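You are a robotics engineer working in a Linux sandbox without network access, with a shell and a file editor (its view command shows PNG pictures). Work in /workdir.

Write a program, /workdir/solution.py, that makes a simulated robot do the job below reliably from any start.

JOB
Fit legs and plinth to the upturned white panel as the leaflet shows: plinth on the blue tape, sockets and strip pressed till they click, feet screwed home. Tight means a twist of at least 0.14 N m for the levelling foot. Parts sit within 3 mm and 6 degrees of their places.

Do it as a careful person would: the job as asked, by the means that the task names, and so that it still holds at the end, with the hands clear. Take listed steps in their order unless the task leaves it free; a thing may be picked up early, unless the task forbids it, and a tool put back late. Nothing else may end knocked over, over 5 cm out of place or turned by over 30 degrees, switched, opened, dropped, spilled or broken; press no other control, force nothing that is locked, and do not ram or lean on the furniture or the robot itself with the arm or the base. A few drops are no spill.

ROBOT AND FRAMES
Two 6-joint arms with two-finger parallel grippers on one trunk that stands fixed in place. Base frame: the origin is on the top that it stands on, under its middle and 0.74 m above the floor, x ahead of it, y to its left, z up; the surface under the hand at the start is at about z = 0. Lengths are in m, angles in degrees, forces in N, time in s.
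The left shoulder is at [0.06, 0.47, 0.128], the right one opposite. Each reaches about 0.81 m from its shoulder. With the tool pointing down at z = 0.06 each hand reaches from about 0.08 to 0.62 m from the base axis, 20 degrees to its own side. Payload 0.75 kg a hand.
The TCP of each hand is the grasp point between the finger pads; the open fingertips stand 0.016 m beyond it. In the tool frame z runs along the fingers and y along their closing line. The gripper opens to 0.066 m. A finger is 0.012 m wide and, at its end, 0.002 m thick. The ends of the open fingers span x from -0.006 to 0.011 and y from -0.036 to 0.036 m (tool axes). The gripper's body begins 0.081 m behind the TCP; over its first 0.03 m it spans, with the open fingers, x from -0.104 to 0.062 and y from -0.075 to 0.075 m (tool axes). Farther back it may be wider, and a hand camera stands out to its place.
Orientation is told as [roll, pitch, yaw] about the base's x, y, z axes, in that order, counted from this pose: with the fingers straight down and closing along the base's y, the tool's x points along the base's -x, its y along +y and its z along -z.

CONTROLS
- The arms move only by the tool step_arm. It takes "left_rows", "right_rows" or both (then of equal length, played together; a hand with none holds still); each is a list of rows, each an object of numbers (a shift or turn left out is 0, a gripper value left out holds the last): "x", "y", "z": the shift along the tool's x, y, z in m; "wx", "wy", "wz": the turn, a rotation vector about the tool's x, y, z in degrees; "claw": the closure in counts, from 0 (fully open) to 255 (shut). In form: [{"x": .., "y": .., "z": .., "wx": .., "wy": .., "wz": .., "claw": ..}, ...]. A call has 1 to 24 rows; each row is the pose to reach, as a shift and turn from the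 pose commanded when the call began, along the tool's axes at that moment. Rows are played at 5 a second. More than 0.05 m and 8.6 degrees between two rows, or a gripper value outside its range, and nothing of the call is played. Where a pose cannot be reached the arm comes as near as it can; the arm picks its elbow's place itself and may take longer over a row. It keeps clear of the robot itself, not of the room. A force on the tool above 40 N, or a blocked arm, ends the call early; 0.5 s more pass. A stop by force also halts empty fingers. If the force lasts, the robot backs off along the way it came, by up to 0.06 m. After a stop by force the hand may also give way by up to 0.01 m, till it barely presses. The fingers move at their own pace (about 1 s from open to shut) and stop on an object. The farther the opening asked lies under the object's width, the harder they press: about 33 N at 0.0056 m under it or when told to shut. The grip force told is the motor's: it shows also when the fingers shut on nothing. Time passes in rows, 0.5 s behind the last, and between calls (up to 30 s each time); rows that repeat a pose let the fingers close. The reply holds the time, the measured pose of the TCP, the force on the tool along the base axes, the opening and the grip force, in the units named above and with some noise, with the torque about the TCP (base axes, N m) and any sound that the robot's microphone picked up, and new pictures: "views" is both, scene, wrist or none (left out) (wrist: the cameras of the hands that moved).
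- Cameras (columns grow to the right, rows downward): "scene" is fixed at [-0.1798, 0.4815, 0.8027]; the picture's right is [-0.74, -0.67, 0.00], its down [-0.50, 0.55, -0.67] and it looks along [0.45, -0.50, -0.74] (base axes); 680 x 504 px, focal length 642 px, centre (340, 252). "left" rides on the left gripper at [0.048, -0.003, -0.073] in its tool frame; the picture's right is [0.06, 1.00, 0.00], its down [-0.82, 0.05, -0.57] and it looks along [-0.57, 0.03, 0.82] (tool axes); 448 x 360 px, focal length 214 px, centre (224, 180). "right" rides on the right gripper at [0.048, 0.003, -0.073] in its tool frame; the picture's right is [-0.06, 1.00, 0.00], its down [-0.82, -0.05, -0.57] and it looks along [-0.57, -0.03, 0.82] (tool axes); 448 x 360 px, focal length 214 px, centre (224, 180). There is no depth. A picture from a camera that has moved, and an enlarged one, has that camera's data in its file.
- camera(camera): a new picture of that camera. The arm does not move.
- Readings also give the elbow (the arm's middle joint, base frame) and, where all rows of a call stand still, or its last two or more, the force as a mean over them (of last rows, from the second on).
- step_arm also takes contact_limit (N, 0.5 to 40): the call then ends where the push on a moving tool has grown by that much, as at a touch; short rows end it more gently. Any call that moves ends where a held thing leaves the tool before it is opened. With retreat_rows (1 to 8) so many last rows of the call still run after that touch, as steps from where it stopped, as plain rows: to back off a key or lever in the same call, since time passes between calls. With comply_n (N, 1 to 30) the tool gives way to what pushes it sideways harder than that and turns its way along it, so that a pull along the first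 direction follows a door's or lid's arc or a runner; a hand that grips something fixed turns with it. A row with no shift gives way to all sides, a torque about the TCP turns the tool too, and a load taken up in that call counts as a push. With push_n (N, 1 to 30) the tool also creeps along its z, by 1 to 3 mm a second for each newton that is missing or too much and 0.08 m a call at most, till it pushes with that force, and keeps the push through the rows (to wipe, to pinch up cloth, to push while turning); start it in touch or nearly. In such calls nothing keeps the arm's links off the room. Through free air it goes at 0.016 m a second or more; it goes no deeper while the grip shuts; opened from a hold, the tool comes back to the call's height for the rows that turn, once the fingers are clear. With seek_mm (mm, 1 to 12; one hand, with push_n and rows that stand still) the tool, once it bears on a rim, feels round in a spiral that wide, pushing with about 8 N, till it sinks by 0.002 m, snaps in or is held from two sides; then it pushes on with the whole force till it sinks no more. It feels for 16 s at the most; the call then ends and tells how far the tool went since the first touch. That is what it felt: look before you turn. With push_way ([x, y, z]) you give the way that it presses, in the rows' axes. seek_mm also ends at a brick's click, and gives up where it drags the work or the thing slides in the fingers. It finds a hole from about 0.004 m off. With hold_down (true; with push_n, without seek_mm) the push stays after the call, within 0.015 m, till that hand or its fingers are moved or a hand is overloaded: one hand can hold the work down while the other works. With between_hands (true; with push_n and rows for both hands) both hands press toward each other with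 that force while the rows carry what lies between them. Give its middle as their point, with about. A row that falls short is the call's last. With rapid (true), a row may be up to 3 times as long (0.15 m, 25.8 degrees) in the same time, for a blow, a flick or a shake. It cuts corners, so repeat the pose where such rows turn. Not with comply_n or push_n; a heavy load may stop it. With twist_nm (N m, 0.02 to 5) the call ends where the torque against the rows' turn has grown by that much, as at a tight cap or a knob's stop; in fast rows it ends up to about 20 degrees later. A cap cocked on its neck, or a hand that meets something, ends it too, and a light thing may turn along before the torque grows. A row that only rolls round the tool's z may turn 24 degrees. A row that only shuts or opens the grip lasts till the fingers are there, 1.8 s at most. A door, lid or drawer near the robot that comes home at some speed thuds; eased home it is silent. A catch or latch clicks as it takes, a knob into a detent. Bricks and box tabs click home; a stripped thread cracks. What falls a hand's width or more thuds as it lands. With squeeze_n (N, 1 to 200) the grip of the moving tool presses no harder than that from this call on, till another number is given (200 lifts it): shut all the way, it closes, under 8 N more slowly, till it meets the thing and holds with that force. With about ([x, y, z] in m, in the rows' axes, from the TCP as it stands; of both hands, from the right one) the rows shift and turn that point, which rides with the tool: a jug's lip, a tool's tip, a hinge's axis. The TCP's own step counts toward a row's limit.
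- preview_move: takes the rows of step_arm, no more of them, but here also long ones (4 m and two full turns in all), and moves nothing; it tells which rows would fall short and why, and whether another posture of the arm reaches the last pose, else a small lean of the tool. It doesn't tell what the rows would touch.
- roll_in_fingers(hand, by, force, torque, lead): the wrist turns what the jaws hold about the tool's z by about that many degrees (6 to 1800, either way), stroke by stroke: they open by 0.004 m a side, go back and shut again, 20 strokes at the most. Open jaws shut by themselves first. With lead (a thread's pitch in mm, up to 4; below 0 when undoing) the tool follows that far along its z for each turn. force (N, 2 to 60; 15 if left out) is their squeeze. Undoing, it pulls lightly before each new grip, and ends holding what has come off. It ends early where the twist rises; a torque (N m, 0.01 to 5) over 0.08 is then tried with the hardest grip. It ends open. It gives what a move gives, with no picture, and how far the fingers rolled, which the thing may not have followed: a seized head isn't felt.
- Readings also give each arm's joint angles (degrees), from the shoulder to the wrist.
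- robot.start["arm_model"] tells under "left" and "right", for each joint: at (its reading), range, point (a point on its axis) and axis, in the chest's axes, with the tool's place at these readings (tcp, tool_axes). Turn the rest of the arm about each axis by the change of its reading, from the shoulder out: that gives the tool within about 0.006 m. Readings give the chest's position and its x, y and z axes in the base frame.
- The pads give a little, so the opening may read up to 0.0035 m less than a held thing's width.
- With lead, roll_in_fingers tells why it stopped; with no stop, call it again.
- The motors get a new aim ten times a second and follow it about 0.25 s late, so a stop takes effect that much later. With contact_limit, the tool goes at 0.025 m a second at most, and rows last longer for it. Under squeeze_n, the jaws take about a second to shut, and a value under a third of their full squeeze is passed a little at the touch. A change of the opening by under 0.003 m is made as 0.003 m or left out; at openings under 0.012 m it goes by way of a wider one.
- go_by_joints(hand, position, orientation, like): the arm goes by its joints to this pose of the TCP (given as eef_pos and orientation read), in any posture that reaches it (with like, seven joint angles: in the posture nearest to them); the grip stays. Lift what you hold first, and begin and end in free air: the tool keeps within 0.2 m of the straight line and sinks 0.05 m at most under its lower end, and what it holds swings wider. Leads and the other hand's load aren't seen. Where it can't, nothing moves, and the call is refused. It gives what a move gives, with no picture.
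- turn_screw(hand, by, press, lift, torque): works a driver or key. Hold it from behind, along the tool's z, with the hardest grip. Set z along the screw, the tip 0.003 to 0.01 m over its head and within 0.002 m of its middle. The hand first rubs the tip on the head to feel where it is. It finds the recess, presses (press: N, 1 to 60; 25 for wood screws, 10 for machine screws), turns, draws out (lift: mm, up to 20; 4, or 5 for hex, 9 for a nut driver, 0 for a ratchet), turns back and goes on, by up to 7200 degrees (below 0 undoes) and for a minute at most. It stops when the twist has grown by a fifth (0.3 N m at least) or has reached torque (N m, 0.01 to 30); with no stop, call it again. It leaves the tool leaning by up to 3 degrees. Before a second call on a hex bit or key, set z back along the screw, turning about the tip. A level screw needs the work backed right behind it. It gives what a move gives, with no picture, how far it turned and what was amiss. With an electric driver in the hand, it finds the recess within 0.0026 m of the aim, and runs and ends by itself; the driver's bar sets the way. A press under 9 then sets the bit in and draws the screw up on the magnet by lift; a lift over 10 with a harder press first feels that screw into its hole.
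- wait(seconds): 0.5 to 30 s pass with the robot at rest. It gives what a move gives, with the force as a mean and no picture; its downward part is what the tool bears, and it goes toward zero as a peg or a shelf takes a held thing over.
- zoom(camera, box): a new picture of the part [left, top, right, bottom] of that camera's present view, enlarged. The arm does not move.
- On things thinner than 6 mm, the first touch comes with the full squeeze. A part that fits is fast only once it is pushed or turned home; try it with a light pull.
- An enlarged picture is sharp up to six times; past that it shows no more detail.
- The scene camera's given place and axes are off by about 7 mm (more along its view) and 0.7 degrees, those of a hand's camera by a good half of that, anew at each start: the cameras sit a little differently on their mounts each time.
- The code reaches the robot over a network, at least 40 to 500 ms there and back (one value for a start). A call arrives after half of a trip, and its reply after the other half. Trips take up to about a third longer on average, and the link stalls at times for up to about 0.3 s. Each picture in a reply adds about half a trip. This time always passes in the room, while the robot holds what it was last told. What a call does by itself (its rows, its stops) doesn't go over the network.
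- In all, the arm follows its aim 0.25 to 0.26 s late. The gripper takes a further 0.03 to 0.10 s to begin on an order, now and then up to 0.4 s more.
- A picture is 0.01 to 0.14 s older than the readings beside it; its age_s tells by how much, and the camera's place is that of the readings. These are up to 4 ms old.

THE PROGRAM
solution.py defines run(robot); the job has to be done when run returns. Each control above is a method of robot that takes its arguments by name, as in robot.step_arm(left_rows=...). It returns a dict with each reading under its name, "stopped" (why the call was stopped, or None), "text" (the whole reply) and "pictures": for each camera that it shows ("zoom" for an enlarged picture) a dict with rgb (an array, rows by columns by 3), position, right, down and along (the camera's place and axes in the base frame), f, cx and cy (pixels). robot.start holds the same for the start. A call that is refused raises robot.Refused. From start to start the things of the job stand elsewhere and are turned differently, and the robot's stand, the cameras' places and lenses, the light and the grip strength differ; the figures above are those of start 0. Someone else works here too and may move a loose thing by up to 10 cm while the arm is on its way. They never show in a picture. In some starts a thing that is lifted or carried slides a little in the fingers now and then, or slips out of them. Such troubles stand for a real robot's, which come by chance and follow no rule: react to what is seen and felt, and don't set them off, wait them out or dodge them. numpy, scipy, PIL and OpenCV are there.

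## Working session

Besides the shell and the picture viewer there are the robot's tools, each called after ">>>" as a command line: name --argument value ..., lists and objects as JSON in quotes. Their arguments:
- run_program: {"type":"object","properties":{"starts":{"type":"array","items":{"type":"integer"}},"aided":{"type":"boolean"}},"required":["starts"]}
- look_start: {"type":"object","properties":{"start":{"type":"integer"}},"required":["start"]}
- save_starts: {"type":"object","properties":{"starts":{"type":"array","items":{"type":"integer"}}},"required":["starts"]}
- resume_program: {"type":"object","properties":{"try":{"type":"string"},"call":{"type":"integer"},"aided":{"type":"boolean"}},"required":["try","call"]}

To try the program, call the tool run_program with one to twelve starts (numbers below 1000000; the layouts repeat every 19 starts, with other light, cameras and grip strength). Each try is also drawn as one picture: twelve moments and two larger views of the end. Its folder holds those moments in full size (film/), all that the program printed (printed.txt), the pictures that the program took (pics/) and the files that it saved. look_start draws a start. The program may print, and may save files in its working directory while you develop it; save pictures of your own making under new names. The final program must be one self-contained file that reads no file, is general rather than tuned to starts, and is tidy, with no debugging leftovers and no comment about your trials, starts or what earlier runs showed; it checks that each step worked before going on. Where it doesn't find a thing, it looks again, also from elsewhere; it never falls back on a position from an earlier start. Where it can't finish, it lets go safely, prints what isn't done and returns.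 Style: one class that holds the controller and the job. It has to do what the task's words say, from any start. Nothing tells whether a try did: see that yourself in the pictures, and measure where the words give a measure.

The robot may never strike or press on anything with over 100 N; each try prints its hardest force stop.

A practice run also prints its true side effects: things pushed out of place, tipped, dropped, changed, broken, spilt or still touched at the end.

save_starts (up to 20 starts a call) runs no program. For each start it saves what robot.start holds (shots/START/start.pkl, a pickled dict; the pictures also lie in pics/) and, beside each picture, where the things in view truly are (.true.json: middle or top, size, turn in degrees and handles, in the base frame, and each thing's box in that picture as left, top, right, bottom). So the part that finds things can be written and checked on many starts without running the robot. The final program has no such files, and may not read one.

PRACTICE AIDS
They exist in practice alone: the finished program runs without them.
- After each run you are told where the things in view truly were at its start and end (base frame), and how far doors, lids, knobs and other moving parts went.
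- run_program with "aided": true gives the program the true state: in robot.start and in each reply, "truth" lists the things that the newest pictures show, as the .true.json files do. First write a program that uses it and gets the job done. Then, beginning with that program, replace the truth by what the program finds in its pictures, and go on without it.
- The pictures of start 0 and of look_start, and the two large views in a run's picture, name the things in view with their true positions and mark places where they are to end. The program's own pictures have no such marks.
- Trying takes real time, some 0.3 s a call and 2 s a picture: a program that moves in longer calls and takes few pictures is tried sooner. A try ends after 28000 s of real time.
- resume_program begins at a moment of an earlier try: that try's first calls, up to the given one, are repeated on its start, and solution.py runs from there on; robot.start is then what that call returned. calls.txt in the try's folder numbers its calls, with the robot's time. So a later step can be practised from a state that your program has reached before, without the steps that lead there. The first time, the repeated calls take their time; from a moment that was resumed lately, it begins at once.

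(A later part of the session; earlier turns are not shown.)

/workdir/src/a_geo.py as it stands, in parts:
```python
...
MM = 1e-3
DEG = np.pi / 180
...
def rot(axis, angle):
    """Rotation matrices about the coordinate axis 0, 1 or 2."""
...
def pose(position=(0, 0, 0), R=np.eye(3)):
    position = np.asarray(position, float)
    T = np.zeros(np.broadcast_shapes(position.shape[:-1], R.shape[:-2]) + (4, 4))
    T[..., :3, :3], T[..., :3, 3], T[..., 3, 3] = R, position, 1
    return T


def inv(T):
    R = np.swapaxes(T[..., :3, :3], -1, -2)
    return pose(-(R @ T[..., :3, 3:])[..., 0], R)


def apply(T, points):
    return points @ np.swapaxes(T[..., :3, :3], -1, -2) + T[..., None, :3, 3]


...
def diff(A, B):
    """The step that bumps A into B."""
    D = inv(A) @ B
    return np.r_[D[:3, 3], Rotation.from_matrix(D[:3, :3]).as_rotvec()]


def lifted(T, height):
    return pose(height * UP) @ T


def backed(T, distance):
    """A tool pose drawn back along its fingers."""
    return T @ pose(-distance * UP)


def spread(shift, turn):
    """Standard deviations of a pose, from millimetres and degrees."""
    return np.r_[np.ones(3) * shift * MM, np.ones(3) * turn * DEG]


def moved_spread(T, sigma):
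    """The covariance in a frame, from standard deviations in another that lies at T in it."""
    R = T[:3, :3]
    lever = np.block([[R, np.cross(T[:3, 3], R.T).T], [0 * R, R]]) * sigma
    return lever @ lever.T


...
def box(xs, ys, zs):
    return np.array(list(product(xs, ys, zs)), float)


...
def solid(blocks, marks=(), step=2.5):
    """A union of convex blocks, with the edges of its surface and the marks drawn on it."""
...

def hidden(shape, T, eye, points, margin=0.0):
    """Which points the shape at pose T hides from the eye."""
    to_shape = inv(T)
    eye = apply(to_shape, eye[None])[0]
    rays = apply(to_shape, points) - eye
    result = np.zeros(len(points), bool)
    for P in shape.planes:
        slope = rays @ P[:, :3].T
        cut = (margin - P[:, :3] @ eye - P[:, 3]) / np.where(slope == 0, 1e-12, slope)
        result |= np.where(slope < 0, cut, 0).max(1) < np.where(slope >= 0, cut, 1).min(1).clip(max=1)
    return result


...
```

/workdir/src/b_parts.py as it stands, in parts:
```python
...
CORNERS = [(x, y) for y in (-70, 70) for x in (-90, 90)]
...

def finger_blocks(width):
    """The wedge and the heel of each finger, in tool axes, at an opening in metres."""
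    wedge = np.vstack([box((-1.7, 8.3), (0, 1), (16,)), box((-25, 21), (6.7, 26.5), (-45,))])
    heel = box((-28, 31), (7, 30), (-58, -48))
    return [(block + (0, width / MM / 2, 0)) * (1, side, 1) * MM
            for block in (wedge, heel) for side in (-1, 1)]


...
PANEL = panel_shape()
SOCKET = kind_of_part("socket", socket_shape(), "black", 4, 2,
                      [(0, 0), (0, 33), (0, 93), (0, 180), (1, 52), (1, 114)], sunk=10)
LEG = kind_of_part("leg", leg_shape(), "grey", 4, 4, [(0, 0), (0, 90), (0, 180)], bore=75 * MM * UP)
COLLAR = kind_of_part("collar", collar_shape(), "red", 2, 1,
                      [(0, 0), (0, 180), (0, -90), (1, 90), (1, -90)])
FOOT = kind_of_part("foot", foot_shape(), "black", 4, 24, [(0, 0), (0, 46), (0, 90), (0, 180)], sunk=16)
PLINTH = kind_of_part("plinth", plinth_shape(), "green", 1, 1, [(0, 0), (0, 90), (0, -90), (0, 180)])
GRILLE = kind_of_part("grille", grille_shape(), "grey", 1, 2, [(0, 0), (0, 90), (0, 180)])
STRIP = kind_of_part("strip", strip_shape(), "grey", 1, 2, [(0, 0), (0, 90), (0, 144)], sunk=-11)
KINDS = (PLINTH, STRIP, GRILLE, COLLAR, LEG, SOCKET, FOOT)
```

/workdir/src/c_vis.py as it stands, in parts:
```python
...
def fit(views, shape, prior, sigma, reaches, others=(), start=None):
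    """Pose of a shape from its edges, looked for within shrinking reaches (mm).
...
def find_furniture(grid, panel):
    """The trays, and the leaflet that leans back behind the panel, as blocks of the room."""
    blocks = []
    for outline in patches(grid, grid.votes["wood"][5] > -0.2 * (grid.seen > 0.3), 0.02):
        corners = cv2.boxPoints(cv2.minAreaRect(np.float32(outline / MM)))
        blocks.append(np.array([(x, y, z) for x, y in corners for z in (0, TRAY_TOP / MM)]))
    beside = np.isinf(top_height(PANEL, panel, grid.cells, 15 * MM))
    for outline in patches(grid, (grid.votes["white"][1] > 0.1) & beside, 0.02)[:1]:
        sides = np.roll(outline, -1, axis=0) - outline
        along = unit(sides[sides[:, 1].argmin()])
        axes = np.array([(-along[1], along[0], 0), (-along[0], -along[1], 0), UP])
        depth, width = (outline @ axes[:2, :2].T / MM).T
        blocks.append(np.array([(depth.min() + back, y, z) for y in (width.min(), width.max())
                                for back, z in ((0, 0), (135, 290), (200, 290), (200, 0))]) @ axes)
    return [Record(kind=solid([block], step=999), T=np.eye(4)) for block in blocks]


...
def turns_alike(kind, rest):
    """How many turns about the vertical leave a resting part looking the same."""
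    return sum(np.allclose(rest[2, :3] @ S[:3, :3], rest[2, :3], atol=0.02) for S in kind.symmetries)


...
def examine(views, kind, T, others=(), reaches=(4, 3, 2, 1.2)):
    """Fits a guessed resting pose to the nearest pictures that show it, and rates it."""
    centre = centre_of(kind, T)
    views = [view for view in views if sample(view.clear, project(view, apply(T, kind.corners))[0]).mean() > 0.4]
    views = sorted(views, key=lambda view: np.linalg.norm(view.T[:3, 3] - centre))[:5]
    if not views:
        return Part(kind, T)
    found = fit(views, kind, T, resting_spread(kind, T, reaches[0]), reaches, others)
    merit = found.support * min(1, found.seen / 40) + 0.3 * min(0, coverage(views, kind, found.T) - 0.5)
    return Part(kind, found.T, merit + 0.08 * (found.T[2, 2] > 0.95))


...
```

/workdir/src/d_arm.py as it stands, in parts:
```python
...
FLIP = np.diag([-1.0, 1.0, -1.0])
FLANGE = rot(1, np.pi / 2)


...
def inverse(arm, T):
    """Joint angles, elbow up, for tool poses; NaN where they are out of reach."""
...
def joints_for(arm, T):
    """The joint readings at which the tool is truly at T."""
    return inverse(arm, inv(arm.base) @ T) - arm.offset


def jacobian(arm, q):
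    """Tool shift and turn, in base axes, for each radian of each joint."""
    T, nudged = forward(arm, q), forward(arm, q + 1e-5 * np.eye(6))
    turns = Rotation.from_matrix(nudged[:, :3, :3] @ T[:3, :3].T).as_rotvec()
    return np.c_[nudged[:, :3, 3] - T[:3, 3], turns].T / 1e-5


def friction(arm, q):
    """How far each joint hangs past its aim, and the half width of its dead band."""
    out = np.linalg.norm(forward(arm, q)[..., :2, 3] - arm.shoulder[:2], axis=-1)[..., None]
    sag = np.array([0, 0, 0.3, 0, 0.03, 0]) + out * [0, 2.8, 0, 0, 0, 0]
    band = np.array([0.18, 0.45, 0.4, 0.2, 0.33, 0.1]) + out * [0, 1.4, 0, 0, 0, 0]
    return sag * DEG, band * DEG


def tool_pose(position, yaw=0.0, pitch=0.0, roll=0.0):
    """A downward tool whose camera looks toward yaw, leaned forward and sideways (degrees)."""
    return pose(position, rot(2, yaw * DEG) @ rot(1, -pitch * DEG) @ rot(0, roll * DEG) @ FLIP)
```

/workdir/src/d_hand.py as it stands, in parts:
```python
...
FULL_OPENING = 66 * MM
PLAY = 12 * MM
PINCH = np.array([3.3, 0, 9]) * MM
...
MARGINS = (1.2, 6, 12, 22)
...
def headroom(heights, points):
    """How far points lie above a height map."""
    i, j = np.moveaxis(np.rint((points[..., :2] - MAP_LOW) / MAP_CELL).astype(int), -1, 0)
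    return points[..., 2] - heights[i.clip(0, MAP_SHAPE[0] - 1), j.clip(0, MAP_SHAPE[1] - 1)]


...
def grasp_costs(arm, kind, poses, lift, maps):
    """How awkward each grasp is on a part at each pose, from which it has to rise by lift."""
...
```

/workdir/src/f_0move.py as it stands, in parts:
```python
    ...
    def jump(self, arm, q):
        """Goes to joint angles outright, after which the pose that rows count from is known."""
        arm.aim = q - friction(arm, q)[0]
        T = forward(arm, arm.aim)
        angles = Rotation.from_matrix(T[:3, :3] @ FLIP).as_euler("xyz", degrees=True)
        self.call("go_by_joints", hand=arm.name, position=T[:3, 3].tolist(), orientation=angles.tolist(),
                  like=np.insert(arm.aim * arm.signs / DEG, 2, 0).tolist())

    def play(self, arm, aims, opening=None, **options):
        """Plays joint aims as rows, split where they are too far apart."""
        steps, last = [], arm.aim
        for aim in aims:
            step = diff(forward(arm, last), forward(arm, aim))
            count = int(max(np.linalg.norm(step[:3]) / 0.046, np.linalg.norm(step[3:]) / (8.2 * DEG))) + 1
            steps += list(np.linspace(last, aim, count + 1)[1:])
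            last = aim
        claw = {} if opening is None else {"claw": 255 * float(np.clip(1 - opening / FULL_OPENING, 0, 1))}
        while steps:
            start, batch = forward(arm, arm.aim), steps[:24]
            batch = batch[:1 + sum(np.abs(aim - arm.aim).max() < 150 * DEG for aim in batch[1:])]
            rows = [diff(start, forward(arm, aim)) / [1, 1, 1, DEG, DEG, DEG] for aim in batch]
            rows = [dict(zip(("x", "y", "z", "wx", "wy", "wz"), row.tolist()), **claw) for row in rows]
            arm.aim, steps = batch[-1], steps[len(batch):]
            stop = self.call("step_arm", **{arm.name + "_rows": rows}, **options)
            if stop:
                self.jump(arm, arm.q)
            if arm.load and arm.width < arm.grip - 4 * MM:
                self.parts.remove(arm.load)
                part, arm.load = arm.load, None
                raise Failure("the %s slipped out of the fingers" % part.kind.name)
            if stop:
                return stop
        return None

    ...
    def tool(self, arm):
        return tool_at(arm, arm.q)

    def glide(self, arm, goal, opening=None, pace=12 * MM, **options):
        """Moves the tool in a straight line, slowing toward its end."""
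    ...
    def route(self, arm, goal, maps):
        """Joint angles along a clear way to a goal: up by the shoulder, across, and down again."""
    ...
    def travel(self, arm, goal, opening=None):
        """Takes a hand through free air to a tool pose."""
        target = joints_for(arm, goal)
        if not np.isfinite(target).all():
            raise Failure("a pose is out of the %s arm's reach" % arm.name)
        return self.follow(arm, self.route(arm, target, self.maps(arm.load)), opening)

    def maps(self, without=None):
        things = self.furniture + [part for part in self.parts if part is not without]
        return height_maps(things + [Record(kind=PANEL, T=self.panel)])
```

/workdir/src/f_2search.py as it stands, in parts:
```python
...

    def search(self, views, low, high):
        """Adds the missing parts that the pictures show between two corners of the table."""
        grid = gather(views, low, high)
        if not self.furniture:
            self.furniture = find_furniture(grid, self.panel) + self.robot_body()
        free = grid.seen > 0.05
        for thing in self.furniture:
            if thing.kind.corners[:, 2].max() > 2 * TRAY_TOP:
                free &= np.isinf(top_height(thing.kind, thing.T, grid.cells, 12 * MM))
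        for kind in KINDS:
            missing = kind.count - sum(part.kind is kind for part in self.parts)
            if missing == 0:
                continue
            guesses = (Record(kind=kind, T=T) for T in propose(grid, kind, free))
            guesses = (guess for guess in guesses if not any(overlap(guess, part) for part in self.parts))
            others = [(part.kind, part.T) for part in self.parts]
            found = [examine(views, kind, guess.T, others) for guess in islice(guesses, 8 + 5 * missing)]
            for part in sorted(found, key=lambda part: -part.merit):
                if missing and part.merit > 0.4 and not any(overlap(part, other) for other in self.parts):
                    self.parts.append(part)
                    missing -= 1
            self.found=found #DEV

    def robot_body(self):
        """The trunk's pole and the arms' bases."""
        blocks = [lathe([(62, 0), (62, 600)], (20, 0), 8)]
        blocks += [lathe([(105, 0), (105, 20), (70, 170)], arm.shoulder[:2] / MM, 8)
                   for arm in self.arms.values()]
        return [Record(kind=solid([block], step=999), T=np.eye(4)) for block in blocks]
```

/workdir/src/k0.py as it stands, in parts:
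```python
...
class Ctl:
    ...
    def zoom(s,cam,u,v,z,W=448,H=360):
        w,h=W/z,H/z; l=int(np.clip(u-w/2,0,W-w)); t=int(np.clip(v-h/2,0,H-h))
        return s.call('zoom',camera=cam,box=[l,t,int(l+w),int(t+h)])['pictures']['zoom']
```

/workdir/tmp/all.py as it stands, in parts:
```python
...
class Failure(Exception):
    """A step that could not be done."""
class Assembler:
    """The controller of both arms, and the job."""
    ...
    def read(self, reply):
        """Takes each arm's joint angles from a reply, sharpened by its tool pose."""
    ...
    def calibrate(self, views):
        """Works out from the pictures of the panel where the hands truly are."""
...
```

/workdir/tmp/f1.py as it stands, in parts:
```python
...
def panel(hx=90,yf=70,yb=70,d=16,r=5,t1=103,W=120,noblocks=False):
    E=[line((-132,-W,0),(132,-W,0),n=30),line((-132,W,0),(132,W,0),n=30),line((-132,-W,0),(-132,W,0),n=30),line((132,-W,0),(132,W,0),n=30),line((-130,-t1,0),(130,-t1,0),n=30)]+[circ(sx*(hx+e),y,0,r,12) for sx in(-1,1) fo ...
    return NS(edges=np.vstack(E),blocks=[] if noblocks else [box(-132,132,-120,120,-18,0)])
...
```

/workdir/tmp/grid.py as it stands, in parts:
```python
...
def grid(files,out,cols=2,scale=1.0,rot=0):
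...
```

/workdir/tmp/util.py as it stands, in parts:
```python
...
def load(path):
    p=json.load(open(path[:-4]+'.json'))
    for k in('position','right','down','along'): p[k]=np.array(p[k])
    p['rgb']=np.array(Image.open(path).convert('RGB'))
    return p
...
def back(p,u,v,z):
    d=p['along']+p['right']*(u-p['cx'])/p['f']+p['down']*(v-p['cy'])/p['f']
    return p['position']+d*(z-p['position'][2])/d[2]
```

```bash
cd /workdir && python3 - <<'E'
def sub(f,a,b):
    s=open(f).read(); assert a in s,(f,a); open(f,'w').write(s.replace(a,b))
sub('src/c_vis.py','Part(kind','make_part(kind')
sub('src/c_vis.py','Record(kind=solid([block], step=999), T=np.eye(4))','make_part(solid([block], step=999), np.eye(4))')
sub('src/f_2search.py','Record(kind=solid([block], step=999), T=np.eye(4))','make_part(solid([block], step=999), np.eye(4))')
sub('src/f_2search.py','Record(kind=kind, T=T)','make_part(kind, T)')
sub('src/f_0move.py','Record(kind=PANEL, T=self.panel)','make_part(PANEL, self.panel)')
sub('src/f_0move.py','''                self.parts.remove(arm.load)
''','''                self.forget(arm.load)
''')
sub('src/b_parts.py','''def finger_blocks(''','''def make_part(kind, T, merit=0.0):
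    """A thing in the room; slot tells where it sits on the panel once it is fitted."""
    return Record(kind=kind, T=T, merit=merit, slot=None)


def finger_blocks(''')
sub('src/a_geo.py','''def hidden(''','''def union(placed):
    """One solid from pairs of a solid and its pose."""
    edges = [np.c_[apply(T, shape.edges[:, :3]), shape.edges[:, 3:6] @ T[:3, :3].T,
                   shape.edges[:, 6:9] @ T[:3, :3].T, shape.edges[:, 9:]] for shape, T in placed]
    return Record(edges=np.vstack(edges), planes=[P @ inv(T) for shape, T in placed for P in shape.planes])


def hidden(''')
s=open('src/b_parts.py').read()
s+='''
PLINTH_LINE = -110.4


def make_slots(kind, places, depth):
    """Where parts of a kind end on the panel, and how far (mm) they travel from the first touch."""
    return [Record(kind=kind, place=pose(np.array(place) * MM), depth=depth * MM) for place in places]


STEPS = (make_slots(SOCKET, [(x, y, 0) for x, y in CORNERS], 10),
         make_slots(LEG, [(x, y, 7) for x, y in CORNERS], 21),
         make_slots(COLLAR, [(x, y, 28) for x, y in CORNERS[:2]], 54),
         make_slots(FOOT, [(x, y, 82) for x, y in CORNERS], 16),
         make_slots(PLINTH, [(0, PLINTH_LINE, 0)], 46),
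         make_slots(GRILLE, [(0, PLINTH_LINE, 42)], 46),
         make_slots(STRIP, [(0, PLINTH_LINE, 81.5)], 6.5))
'''
open('src/b_parts.py','w').write(s)
s=open('src/f_2search.py').read()
s=s.replace('''    def search(self''','''    def look(self, arm, box=None):
        """A new picture from a hand's camera, or of a part of its view."""
        if box is None:
            return self.make_view(arm, self.robot.camera(camera=arm.name)["pictures"][arm.name])
        return self.make_view(arm, self.robot.zoom(camera=arm.name, box=box)["pictures"]["zoom"])

    def first_look(self):
        """Pictures of the whole table from both hands, which calibrate them and show the parts."""
        views = []
        for arm in self.arms.values():
            self.jump(arm, inverse(arm, rest_pose(arm)))
        for arm in self.arms.values():
            for x, y, z, yaw, pitch, roll in SURVEY:
                self.jump(arm, inverse(arm, tool_pose((x, y * arm.side, z), yaw * arm.side, pitch, roll * arm.side)))
                self.call("wait", seconds=0.5)
                views.append(self.look(arm))
            self.jump(arm, inverse(arm, rest_pose(arm)))
        if not self.calibrate(views):
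            raise Failure("the panel was not found")
        self.search(views, *TABLE)

    def forget(self, part):
        self.parts = [other for other in self.parts if other is not part]

    def search(self''')
s=s.replace('''            self.furniture = find_furniture(grid, self.panel) + self.robot_body()
''','''            self.furniture = find_furniture(grid, self.panel) + self.robot_body()
            bare = cv2.erode(np.uint8(grid.votes["table"][0] > 0.2), np.ones((19, 19)))
            self.bare_spots = grid.cells[::5, ::5][bare[::5, ::5] > 0]
''')
open('src/f_2search.py','w').write(s)
s=open('src/d_arm.py').read()
s+='''

def rest_pose(arm):
    return tool_pose((0.26, 0.47 * arm.side, 0.27))


TABLE = (0.04, -0.56), (0.62, 0.52)
SURVEY = [(0.17, 0.30, 0.27, 0, 0, 0), (0.35, 0.30, 0.27, 0, 0, 0), (0.34, 0.42, 0.28, -90, 0, 0),
          (0.33, 0.27, 0.28, -90, 0, 0), (0.30, 0.08, 0.24, -90, 0, 0), (0.28, 0.04, 0.22, 0, 0, 0),
          (0.29, 0.06, 0.16, -40, 20, 0), (0.30, 0.02, 0.17, 20, -10, -25), (0.36, 0.08, 0.17, 90, 0, 0),
          (0.34, 0.06, 0.17, 180, 0, 20), (0.24, 0.20, 0.24, 170, 0, 0), (0.33, 0.26, 0.28, 90, 0, 0),
          (0.34, 0.39, 0.30, 90, 0, 0)]
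'''
open('src/d_arm.py','w').write(s)
E
cat > src/f_3plan.py <<'E'

    # ------------------------------------------------------------ planning

    def stopovers(self, kind, maps):
        """Resting poses on free, flat spots where a part can be set down to be taken anew."""
        on_panel = apply(self.panel, box(range(-100, 101, 20), range(-100, 101, 20), (0,)) * MM)
        spots = np.vstack([on_panel, np.c_[self.bare_spots, 0 * self.bare_spots[:, 0]]])
        spots = spots[np.abs(headroom(maps[3], spots) + MARGINS[3] * MM) < MM]
        chosen = []
        for spot in spots[np.argsort(np.linalg.norm((spots - self.panel[:3, 3]) * [1, 1, 0], axis=1))]:
            if len(chosen) < 16 and all(np.linalg.norm(spot - other) > 0.035 for other in chosen):
                chosen.append(spot)
        yaw, poses = np.arctan2(self.panel[1, 0], self.panel[0, 0]), []
        for rest in kind.rests:
            turns = np.arange(0, 360 / turns_alike(kind, rest), 30) * DEG + yaw
            for spot, turn in product(chosen, turns):
                T = pose(spot, rot(2, turn)) @ rest
                points = apply(T, kind.skin)
                level = abs(points[:, 2].min() - spot[2]) < MM
                points[:, 2] = spot[2] + MARGINS[1] * MM
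                if level and np.abs(headroom(maps[1], points)).max() < MM:
                    poses.append(T)
        return np.array(poses).reshape(-1, 4, 4)

    def moves_for(self, part, slots, detour):
        """The first moves that take a part to one of the slots, by way of stopovers if detour."""
        kind, maps, arms = part.kind, self.maps(part), list(self.arms.values())
        targets = np.vstack([self.panel @ slot.place @ kind.symmetries for slot in slots])
        owners = [slot for slot in slots for _ in kind.symmetries]
        costs = np.array([grasp_costs(arm, kind, targets, slots[0].depth + HOVER, maps) for arm in arms])
        if detour:
            stops = self.stopovers(kind, maps)
            there = np.array([grasp_costs(arm, kind, stops, LIFT, maps) for arm in arms])
            onward = costs.min(1)
            for _ in range(3):
                remaining = (there + onward[:, None]).min((0, 2))[:, None] + DETOUR_COST
                onward = np.minimum(onward, (there + remaining).min(1))
            costs = np.hstack([costs, there + remaining])
            targets, owners = np.vstack([targets, stops]), owners + [None] * len(stops)
        costs = costs + np.array([grasp_costs(arm, kind, part.T[None], LIFT, maps) for arm in arms])
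        return [Record(cost=costs[a, t, g], arm=arms[a], part=part, grasp=kind.grasps[g], width=kind.widths[g],
                       target=targets[t], slot=owners[t], turn=kind.symmetries[t % len(kind.symmetries)])
                for a, t, g in zip(*np.unravel_index(np.argsort(costs, axis=None)[:3], costs.shape))
                if np.isfinite(costs[a, t, g])]

    def next_move(self, slots):
        """The cheapest move toward filling one of the slots."""
        parts = [part for part in self.parts if part.kind is slots[0].kind and not part.slot]
        moves = [move for part in parts for move in self.moves_for(part, slots, False)]
        if not any(move.cost < DETOUR_COST for move in moves):
            moves = [move for part in parts for move in self.moves_for(part, slots, True)]
        return min(moves, key=lambda move: move.cost, default=None)
E
cat > src/f_4pick.py <<'E'

    # ------------------------------------------------------------ handling

    def neighbours(self, part):
        """The other parts that could hide some of this one."""
        return [(other.kind, other.T) for other in self.parts if other is not part
                and np.linalg.norm(other.T[:3, 3] - part.T[:3, 3]) < 0.08 + part.kind.radius + other.kind.radius]

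    def open_to(self, arm, opening):
        self.play(arm, [arm.aim] * 2, opening)

    def pick(self, move):
        """Looks at a part from above it, takes it, and lifts it."""
        arm, part = move.arm, move.part
        self.travel(arm, backed(part.T @ move.grasp, 40 * MM), move.width + 2 * PLAY)
        found = examine([self.look(arm)], part.kind, part.T, self.neighbours(part), (6, 4, 2.5, 1.5))
        self.note("pick look", merit=found.merit, moved=diff(part.T, found.T)) #DEV
        if found.merit < 0.35:
            self.forget(part)
            raise Failure("the %s is not where it was" % part.kind.name)
        part.T = found.T
        hold = part.T @ move.grasp
        self.glide(arm, backed(hold, 15 * MM), move.width + PLAY)
        self.settle(arm, backed(hold, 15 * MM), 2)
        self.glide(arm, hold, pace=6 * MM)
        self.settle(arm, hold, 1)
        self.open_to(arm, 0)
        self.note("gripped", width=arm.width, miss=diff(hold, self.tool(arm))) #DEV
        if not -5 * MM < arm.width - move.width < 3 * MM:
            self.release(arm, move.width)
            self.forget(part)
            raise Failure("the fingers missed the %s" % part.kind.name)
        arm.load, arm.grip, arm.grasp = part, arm.width, inv(part.T) @ self.tool(arm)
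        self.glide(arm, lifted(self.tool(arm), LIFT), pace=8 * MM)

    def release(self, arm, width):
        """Opens the fingers a little and draws them back."""
        arm.load = None
        self.open_to(arm, width + PLAY)
        self.glide(arm, backed(self.tool(arm), 40 * MM))

    def assembly(self):
        """The panel with the parts fitted so far, as one solid."""
        return union([(PANEL, np.eye(4))]
                     + [(part.kind, inv(self.panel) @ part.T) for part in self.parts if part.slot])

    def sight(self, arm):
        """Measures in one picture how the part sits in the fingers; returns the panel's pose in it."""
        view, kind = self.look(arm), arm.load.kind
        sigma = moved_spread(arm.grasp @ pose(PINCH), spread((1.5, 0.5, 1.5), (1, 3, 1)))
        held = fit([view], kind, view.tool @ inv(arm.grasp), sigma, (3, 2, 1.2, 0.8))
        built = fit([view], self.assembly(), self.panel, spread(2.5, 0.5), (4, 2.5, 1.5, 1), [(kind, held.T)])
        self.note("sight", held=held.support, n=held.seen, slid=diff(arm.grasp, inv(held.T) @ view.tool), built=built.support, m=built.seen, off=diff(self.panel, built.T)) #DEV
        view.items=[(kind,held.T),(self.assembly(),built.T)] #DEV
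        arm.grasp = inv(held.T) @ view.tool
        return built.T

    def bear_down(self, arm, tool, force, rows=3):
        """Holds a tool pose and adds the joint deflections that push straight down."""
        q = joints_for(arm, tool)
        aim = q - friction(arm, q)[0] - force * jacobian(arm, q)[2] / STIFFNESS
        return self.play(arm, np.linspace(arm.aim, aim, rows + 1)[1:])
E
python3 - <<'E'
def sub(f,a,b):
    s=open(f).read(); assert a in s,(f,a); open(f,'w').write(s.replace(a,b))
sub('/workdir/src/d_hand.py','PLAY = 12 * MM','PLAY, LIFT, HOVER = 12 * MM, 30 * MM, 12 * MM\nDETOUR_COST = 5')
sub('/workdir/src/d_arm.py','FLANGE = rot(1, np.pi / 2)','FLANGE = rot(1, np.pi / 2)\nSTIFFNESS = np.array([43, 250, 227, 10, 37, 10])')
sub('/workdir/src/a_geo.py','np.r_[np.ones(3) * shift * MM, np.ones(3) * turn * DEG]','np.r_[np.ones(3) * shift * MM, np.ones(3) * turn * DEG]')
E
cat > src/x_dev.py <<'E'


import pickle, base64, zlib, traceback, time, io
np.set_printoptions(precision=1, suppress=True, linewidth=200)
U = np.array([1e3, 1e3, 1e3, 1 / DEG, 1 / DEG, 1 / DEG])
SHARED = {k.name: k for k in KINDS}
SHARED.update({"slot%d_%d" % (i, j): s for i, st in enumerate(STEPS) for j, s in enumerate(st)}, panel=PANEL)


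def dumps(x):
    f = io.BytesIO(); p = pickle.Pickler(f); ids = {id(v): k for k, v in SHARED.items()}
    p.persistent_id = lambda o: ids.get(id(o)); p.dump(x); return f.getvalue()


def loads(b):
    u = pickle.Unpickler(io.BytesIO(b)); u.persistent_load = SHARED.get; return u.load()


class Counter:
    def __init__(s, robot, n):
        s._r, s.n, s.start, s.Refused = robot, n, robot.start, robot.Refused

    def __getattr__(s, name):
        def f(**k):
            s.n += 1
            return getattr(s._r, name)(**k)
        return f


class Dev(Assembler):
    def __init__(s, robot, state=None):
        if state:
            s.__dict__.update(loads(zlib.decompress(base64.b64decode(state))))
            s.robot = Counter(robot, s.n)
            if "left_eef_pos" in robot.start: s.read(robot.start)
        else:
            Assembler.__init__(s, Counter(robot, 0))
        s.log, s.views, s.reply, s.truth = [], [], robot.start, {}

    def note(s, what, **k):
        out = []
        for a, v in k.items():
            if isinstance(v, np.ndarray): v = v * U if v.shape == (6,) else v
            elif isinstance(v, float): v = round(v * 1000, 1) if a in ("width", "h", "gap") else round(v, 2)
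            out.append("%s=%s" % (a, v))
        print("[%d %.0fs] %s" % (s.robot.n, s.reply.get("time", 0), what), *out)

    def call(s, control, **k):
        stop = Assembler.call(s, control, **k); r = s.reply
        extra = [l for l in r["text"].split("\n") if not l.startswith(("left_", "right_", "time", "chest"))]
        if stop or extra: s.note(control, stop=stop, text=extra)
        s.log.append((s.robot.n, control, k, {a: v for a, v in r.items() if a not in ("pictures", "text")}, {h: (a.q, a.aim) for h, a in s.arms.items()}))
        return stop

    def make_view(s, arm, picture):
        v = Assembler.make_view(s, arm, picture); v.rgb = picture["rgb"]; v.n = s.robot.n
        v.state = (getattr(s, "panel", None), [(p.kind, p.T, p.slot) for p in s.parts], arm.load and arm.load.kind, arm.grasp)
        s.views.append(v); return v

    def settle(s, arm, goal, tol, *a, **k):
        n, before = s.robot.n, diff(goal, s.tool(arm))
        Assembler.settle(s, arm, goal, tol, *a, **k)
        if tol < 1: s.note("settle", before=before, after=diff(goal, s.tool(arm)), nudges=s.robot.n - n)

    def checkpoint(s):
        s.n = s.robot.n
        d = {k: v for k, v in s.__dict__.items() if k not in ("robot", "log", "views", "reply", "truth", "found")}
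        open("state_%04d.pkl" % s.n, "wb").write(dumps(d)); s.note("checkpoint")

    def save(s):
        for v in s.views: v.smooth = v.light = v.tones = None
        open("log.pkl", "wb").write(dumps((s.log, s.views)))


def run(robot):
    s = Dev(robot, globals().get("STATE"))
    try:
        experiment(s)
    except Exception:
        print(traceback.format_exc())
    s.save()
E
cat > src/y_exp.py <<'E'


def experiment(s):
    if s.panel is None:
        s.first_look(); s.note("parts", n=len(s.parts), p=[(p.kind.name, round(p.merit, 2)) for p in s.parts]); s.checkpoint()
    slots = [x for x in STEPS[0] if not any(p.slot is x for p in s.parts)]
    for k in range(2):
        m = s.next_move(slots); arm = m.arm
        s.note("move", cost=float(m.cost), arm=arm.name, at=m.part.T[:3, 3] * 1000, to=m.target[:3, 3] * 1000)
        for o in s.arms.values():
            if o is not arm and np.linalg.norm(diff(s.tool(o), rest_pose(o))[:3]) > 0.03: s.travel(o, rest_pose(o))
        s.pick(m); d = m.slot.depth
        s.travel(arm, lifted(m.target, d + HOVER) @ arm.grasp)
        for gap in (3, 2):
            target = s.sight(arm) @ m.slot.place @ m.turn
            T = lifted(target, d + gap * MM) @ arm.grasp
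            s.glide(arm, T, pace=4 * MM); s.settle(arm, T, 0.5)
        seat = target @ arm.grasp
        def rep(w): s.note(w, at=(s.tool(arm) @ inv(arm.grasp) - target)[:3, 3] * 1000, F=arm.force, width=arm.width)
        rep("hover")
        for h in (6, 2):
            s.glide(arm, lifted(seat, h * MM), pace=2 * MM); rep("down %d" % h)
        for F in (6, 12, 18, 24, 30):
            h = (s.tool(arm) - seat)[2, 3]
            stop = s.bear_down(arm, lifted(seat, h), F); rep("press %d" % F)
            if stop or "click" in s.reply["text"]: break
        s.call("wait", seconds=1); rep("wait")
        s.bear_down(arm, s.tool(arm), 0); rep("relax")
        s.sight(arm)
        m.part.T, m.part.slot = s.panel @ m.slot.place, m.slot; slots = [x for x in slots if x is not m.slot]
        s.release(arm, m.width); s.look(arm); s.checkpoint()
E
cat > mk.py <<'E'
import sys,glob,base64,zlib
s=''.join(open(f).read() for f in sorted(glob.glob('/workdir/src/[a-f]_*.py')))
s+=open('/workdir/src/x_dev.py').read()+open('/workdir/src/y_exp.py').read()
if len(sys.argv)>1: s+='\nSTATE=%r\n'%base64.b64encode(zlib.compress(open(sys.argv[1],'rb').read())).decode()
open('/workdir/solution.py','w').write(s); compile(s,'s','exec')
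E
python3 mk.py; export OMP_NUM_THREADS=1 OPENBLAS_NUM_THREADS=1; cat > tmp/t2.py <<'E'
exec(open('tmp/lib.py').read())
k=int(sys.argv[1])
A=Assembler.__new__(Assembler); A.arms,A.panel,views,truth=pickle.load(open(f'tmp/cal{k}.pkl','rb')); A.furniture,A.parts=[],[]
for a in A.arms.values(): a.load=None
A.search(views,*TABLE)
for step in STEPS:
    slots=list(step)
    while slots:
        t=time.time(); m=A.next_move(slots); t1=time.time()-t
        if m is None: print(step[0].kind.name,'NO MOVE'); break
        a=m.arm; a.q=inverse(a,rest_pose(a)); a.load=None; a.width=m.width
        try:
            p1=A.route(a,joints_for(a,backed(m.part.T@m.grasp,0.04)),A.maps()); a.q=joints_for(a,lifted(m.part.T@m.grasp,LIFT)); a.load=m.part; a.grasp=m.grasp
            p2=A.route(a,joints_for(a,lifted(m.target@m.grasp,m.slot.depth+HOVER if m.slot else LIFT)),A.maps(m.part)); r=(len(p1),len(p2))
        except Failure as e: r=e
        print(m.part.kind.name,a.name,'%.1f'%m.cost,m.part.T[:3,3],m.target[:3,3],'lean',[int(np.degrees(np.arccos(-(T@m.grasp)[2,2]))) for T in (m.part.T,m.target)],'' if m.slot else 'STOPOVER',r,'%.1fs %.1fs'%(t1,time.time()-t-t1))
        m.part.T,m.part.slot=m.target,m.slot; slots=[x for x in slots if x is not m.slot]
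E
(python3 tmp/t2.py 18 > tmp/o1.txt 2>&1 & sleep 1; python3 tmp/t2.py 11 > tmp/o2.txt 2>&1; wait); cat tmp/o1.txt tmp/o2.txt
```

```text
/workdir/tmp/t2.py:16: RuntimeWarning: invalid value encountered in arccos
  print(m.part.kind.name,a.name,'%.1f'%m.cost,m.part.T[:3,3],m.target[:3,3],'lean',[int(np.degrees(np.arccos(-(T@m.grasp)[2,2]))) for T in (m.part.T,m.target)],'' if m.slot else 'STOPOVER',r,'%.1fs %.1fs'%(t1,time.time()-t-t1))
socket left 0.0 [0.24 0.26 0.02] [0.42 0.07 0.02] lean [0, 0]  (9, 15) 0.2s 0.1s
socket left 0.3 [0.24 0.18 0.02] [0.28 0.07 0.02] lean [7, 7]  (11, 6) 0.2s 0.1s
socket right 1.8 [ 0.18 -0.26  0.01] [ 0.28 -0.11  0.02] lean [10, 22]  (11, 11) 0.1s 0.1s
socket right 10.0 [ 0.18 -0.33  0.02] [ 0.31 -0.06  0.03] lean [32, 26] STOPOVER (14, 13) 1.6s 0.1s
socket right 1.2 [ 0.31 -0.06  0.03] [ 0.42 -0.11  0.02] lean [18, 14]  (14, 10) 0.0s 0.1s
leg right 0.0 [ 0.32 -0.31  0.02] [ 0.28 -0.11  0.03] lean [0, 0]  (7, 15) 0.8s 0.1s
leg left 0.0 [0.31 0.26 0.02] [0.28 0.07 0.03] lean [0, 0]  (9, 15) 0.5s 0.1s
leg right 0.0 [ 0.32 -0.23  0.02] [ 0.42 -0.11  0.03] lean [0, 0]  (9, 8) 0.2s 0.1s
leg left 0.0 [0.31 0.18 0.02] [0.42 0.07 0.03] lean [0, 0]  (11, 8) 0.1s 0.1s
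collar right 0.4 [ 0.47 -0.31  0.02] [ 0.28 -0.11  0.05] lean [0, 0]  (10, 10) 0.1s 0.1s
collar right 2.1 [ 0.47 -0.23  0.02] [0.28 0.07 0.05] lean [15, 14]  (11, 13) 0.0s 0.1s
foot right 0.0 [ 0.39 -0.23  0.02] [ 0.28 -0.11  0.1 ] lean [2, 0]  (10, 8) 3.7s 0.1s
Traceback (most recent call last):
  File "/workdir/tmp/t2.py", line 16, in <module>
    print(m.part.kind.name,a.name,'%.1f'%m.cost,m.part.T[:3,3],m.target[:3,3],'lean',[int(np.degrees(np.arccos(-(T@m.grasp)[2,2]))) for T in (m.part.T,m.target)],'' if m.slot else 'STOPOVER',r,'%.1fs %.1fs'%(t1,time.time()-t-t1))
                                                                                      ~~~^^^^^^^^^^^^^^^^^^^^^^^^^^^^^^^^^^^^^^^^^^
ValueError: cannot convert float NaN to integer
socket right 0.0 [ 0.25 -0.23  0.02] [0.2  0.06 0.02] lean [0, 0]  (10, 11) 0.3s 0.1s
socket left 0.0 [0.24 0.26 0.02] [0.38 0.04 0.02] lean [0, 0]  (9, 16) 0.2s 0.1s
socket left 0.1 [0.23 0.17 0.02] [ 0.18 -0.08  0.02] lean [0, 0]  (11, 13) 0.1s 0.1s
socket right 0.4 [ 0.17 -0.32  0.01] [ 0.36 -0.1   0.02] lean [0, 0]  (10, 14) 0.0s 0.1s
leg right 0.0 [ 0.32 -0.31  0.02] [ 0.18 -0.08  0.03] lean [0, 0]  (8, 12) 1.0s 0.1s
leg left 0.0 [0.31 0.26 0.02] [0.2  0.06 0.03] lean [0, 0]  (9, 14) 0.5s 0.1s
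leg right 0.0 [ 0.32 -0.23  0.02] [ 0.36 -0.1   0.03] lean [0, 0]  (9, 12) 0.3s 0.1s
leg left 0.0 [0.3  0.17 0.02] [0.38 0.04 0.03] lean [0, 0]  (10, 8) 0.1s 0.1s
collar right 0.7 [ 0.48 -0.23  0.02] [0.2  0.06 0.05] lean [0, 0]  (21, 22) 0.1s 0.1s
collar right 3.0 [ 0.47 -0.31  0.02] [0.38 0.04 0.05] lean [14, 15]  (11, 20) 0.0s 0.1s
foot right 0.0 [ 0.39 -0.23  0.02] [ 0.18 -0.08  0.1 ] lean [4, 0]  (10, 10) 4.4s 0.1s
foot left 0.1 [0.38 0.25 0.02] [0.2  0.06 0.1 ] lean [4, 0]  (9, 10) 2.5s 0.1s
foot right 0.1 [ 0.39 -0.31  0.02] [ 0.36 -0.1   0.1 ] lean [3, 0]  (12, 14) 0.9s 0.1s
foot left 0.5 [0.37 0.17 0.02] [0.38 0.04 0.1 ] lean [4, 0]  (11, 10) 0.3s 0.1s
plinth right 5.5 [ 0.36 -0.41  0.02] [ 0.28 -0.02  0.02] lean [0, 0] STOPOVER (7, 16) 0.1s 0.1s
plinth left 0.4 [ 0.28 -0.02  0.02] [0.29 0.09 0.02] lean [7, 7]  (17, 30) 0.0s 0.1s
grille left 0.1 [0.45 0.21 0.02] [0.29 0.09 0.06] lean [0, 0]  (11, 19) 0.0s 0.1s
strip left 0.0 [0.34 0.35 0.03] [0.29 0.09 0.1 ] lean [0, 0]  (8, 10) 0.0s 0.1s
```

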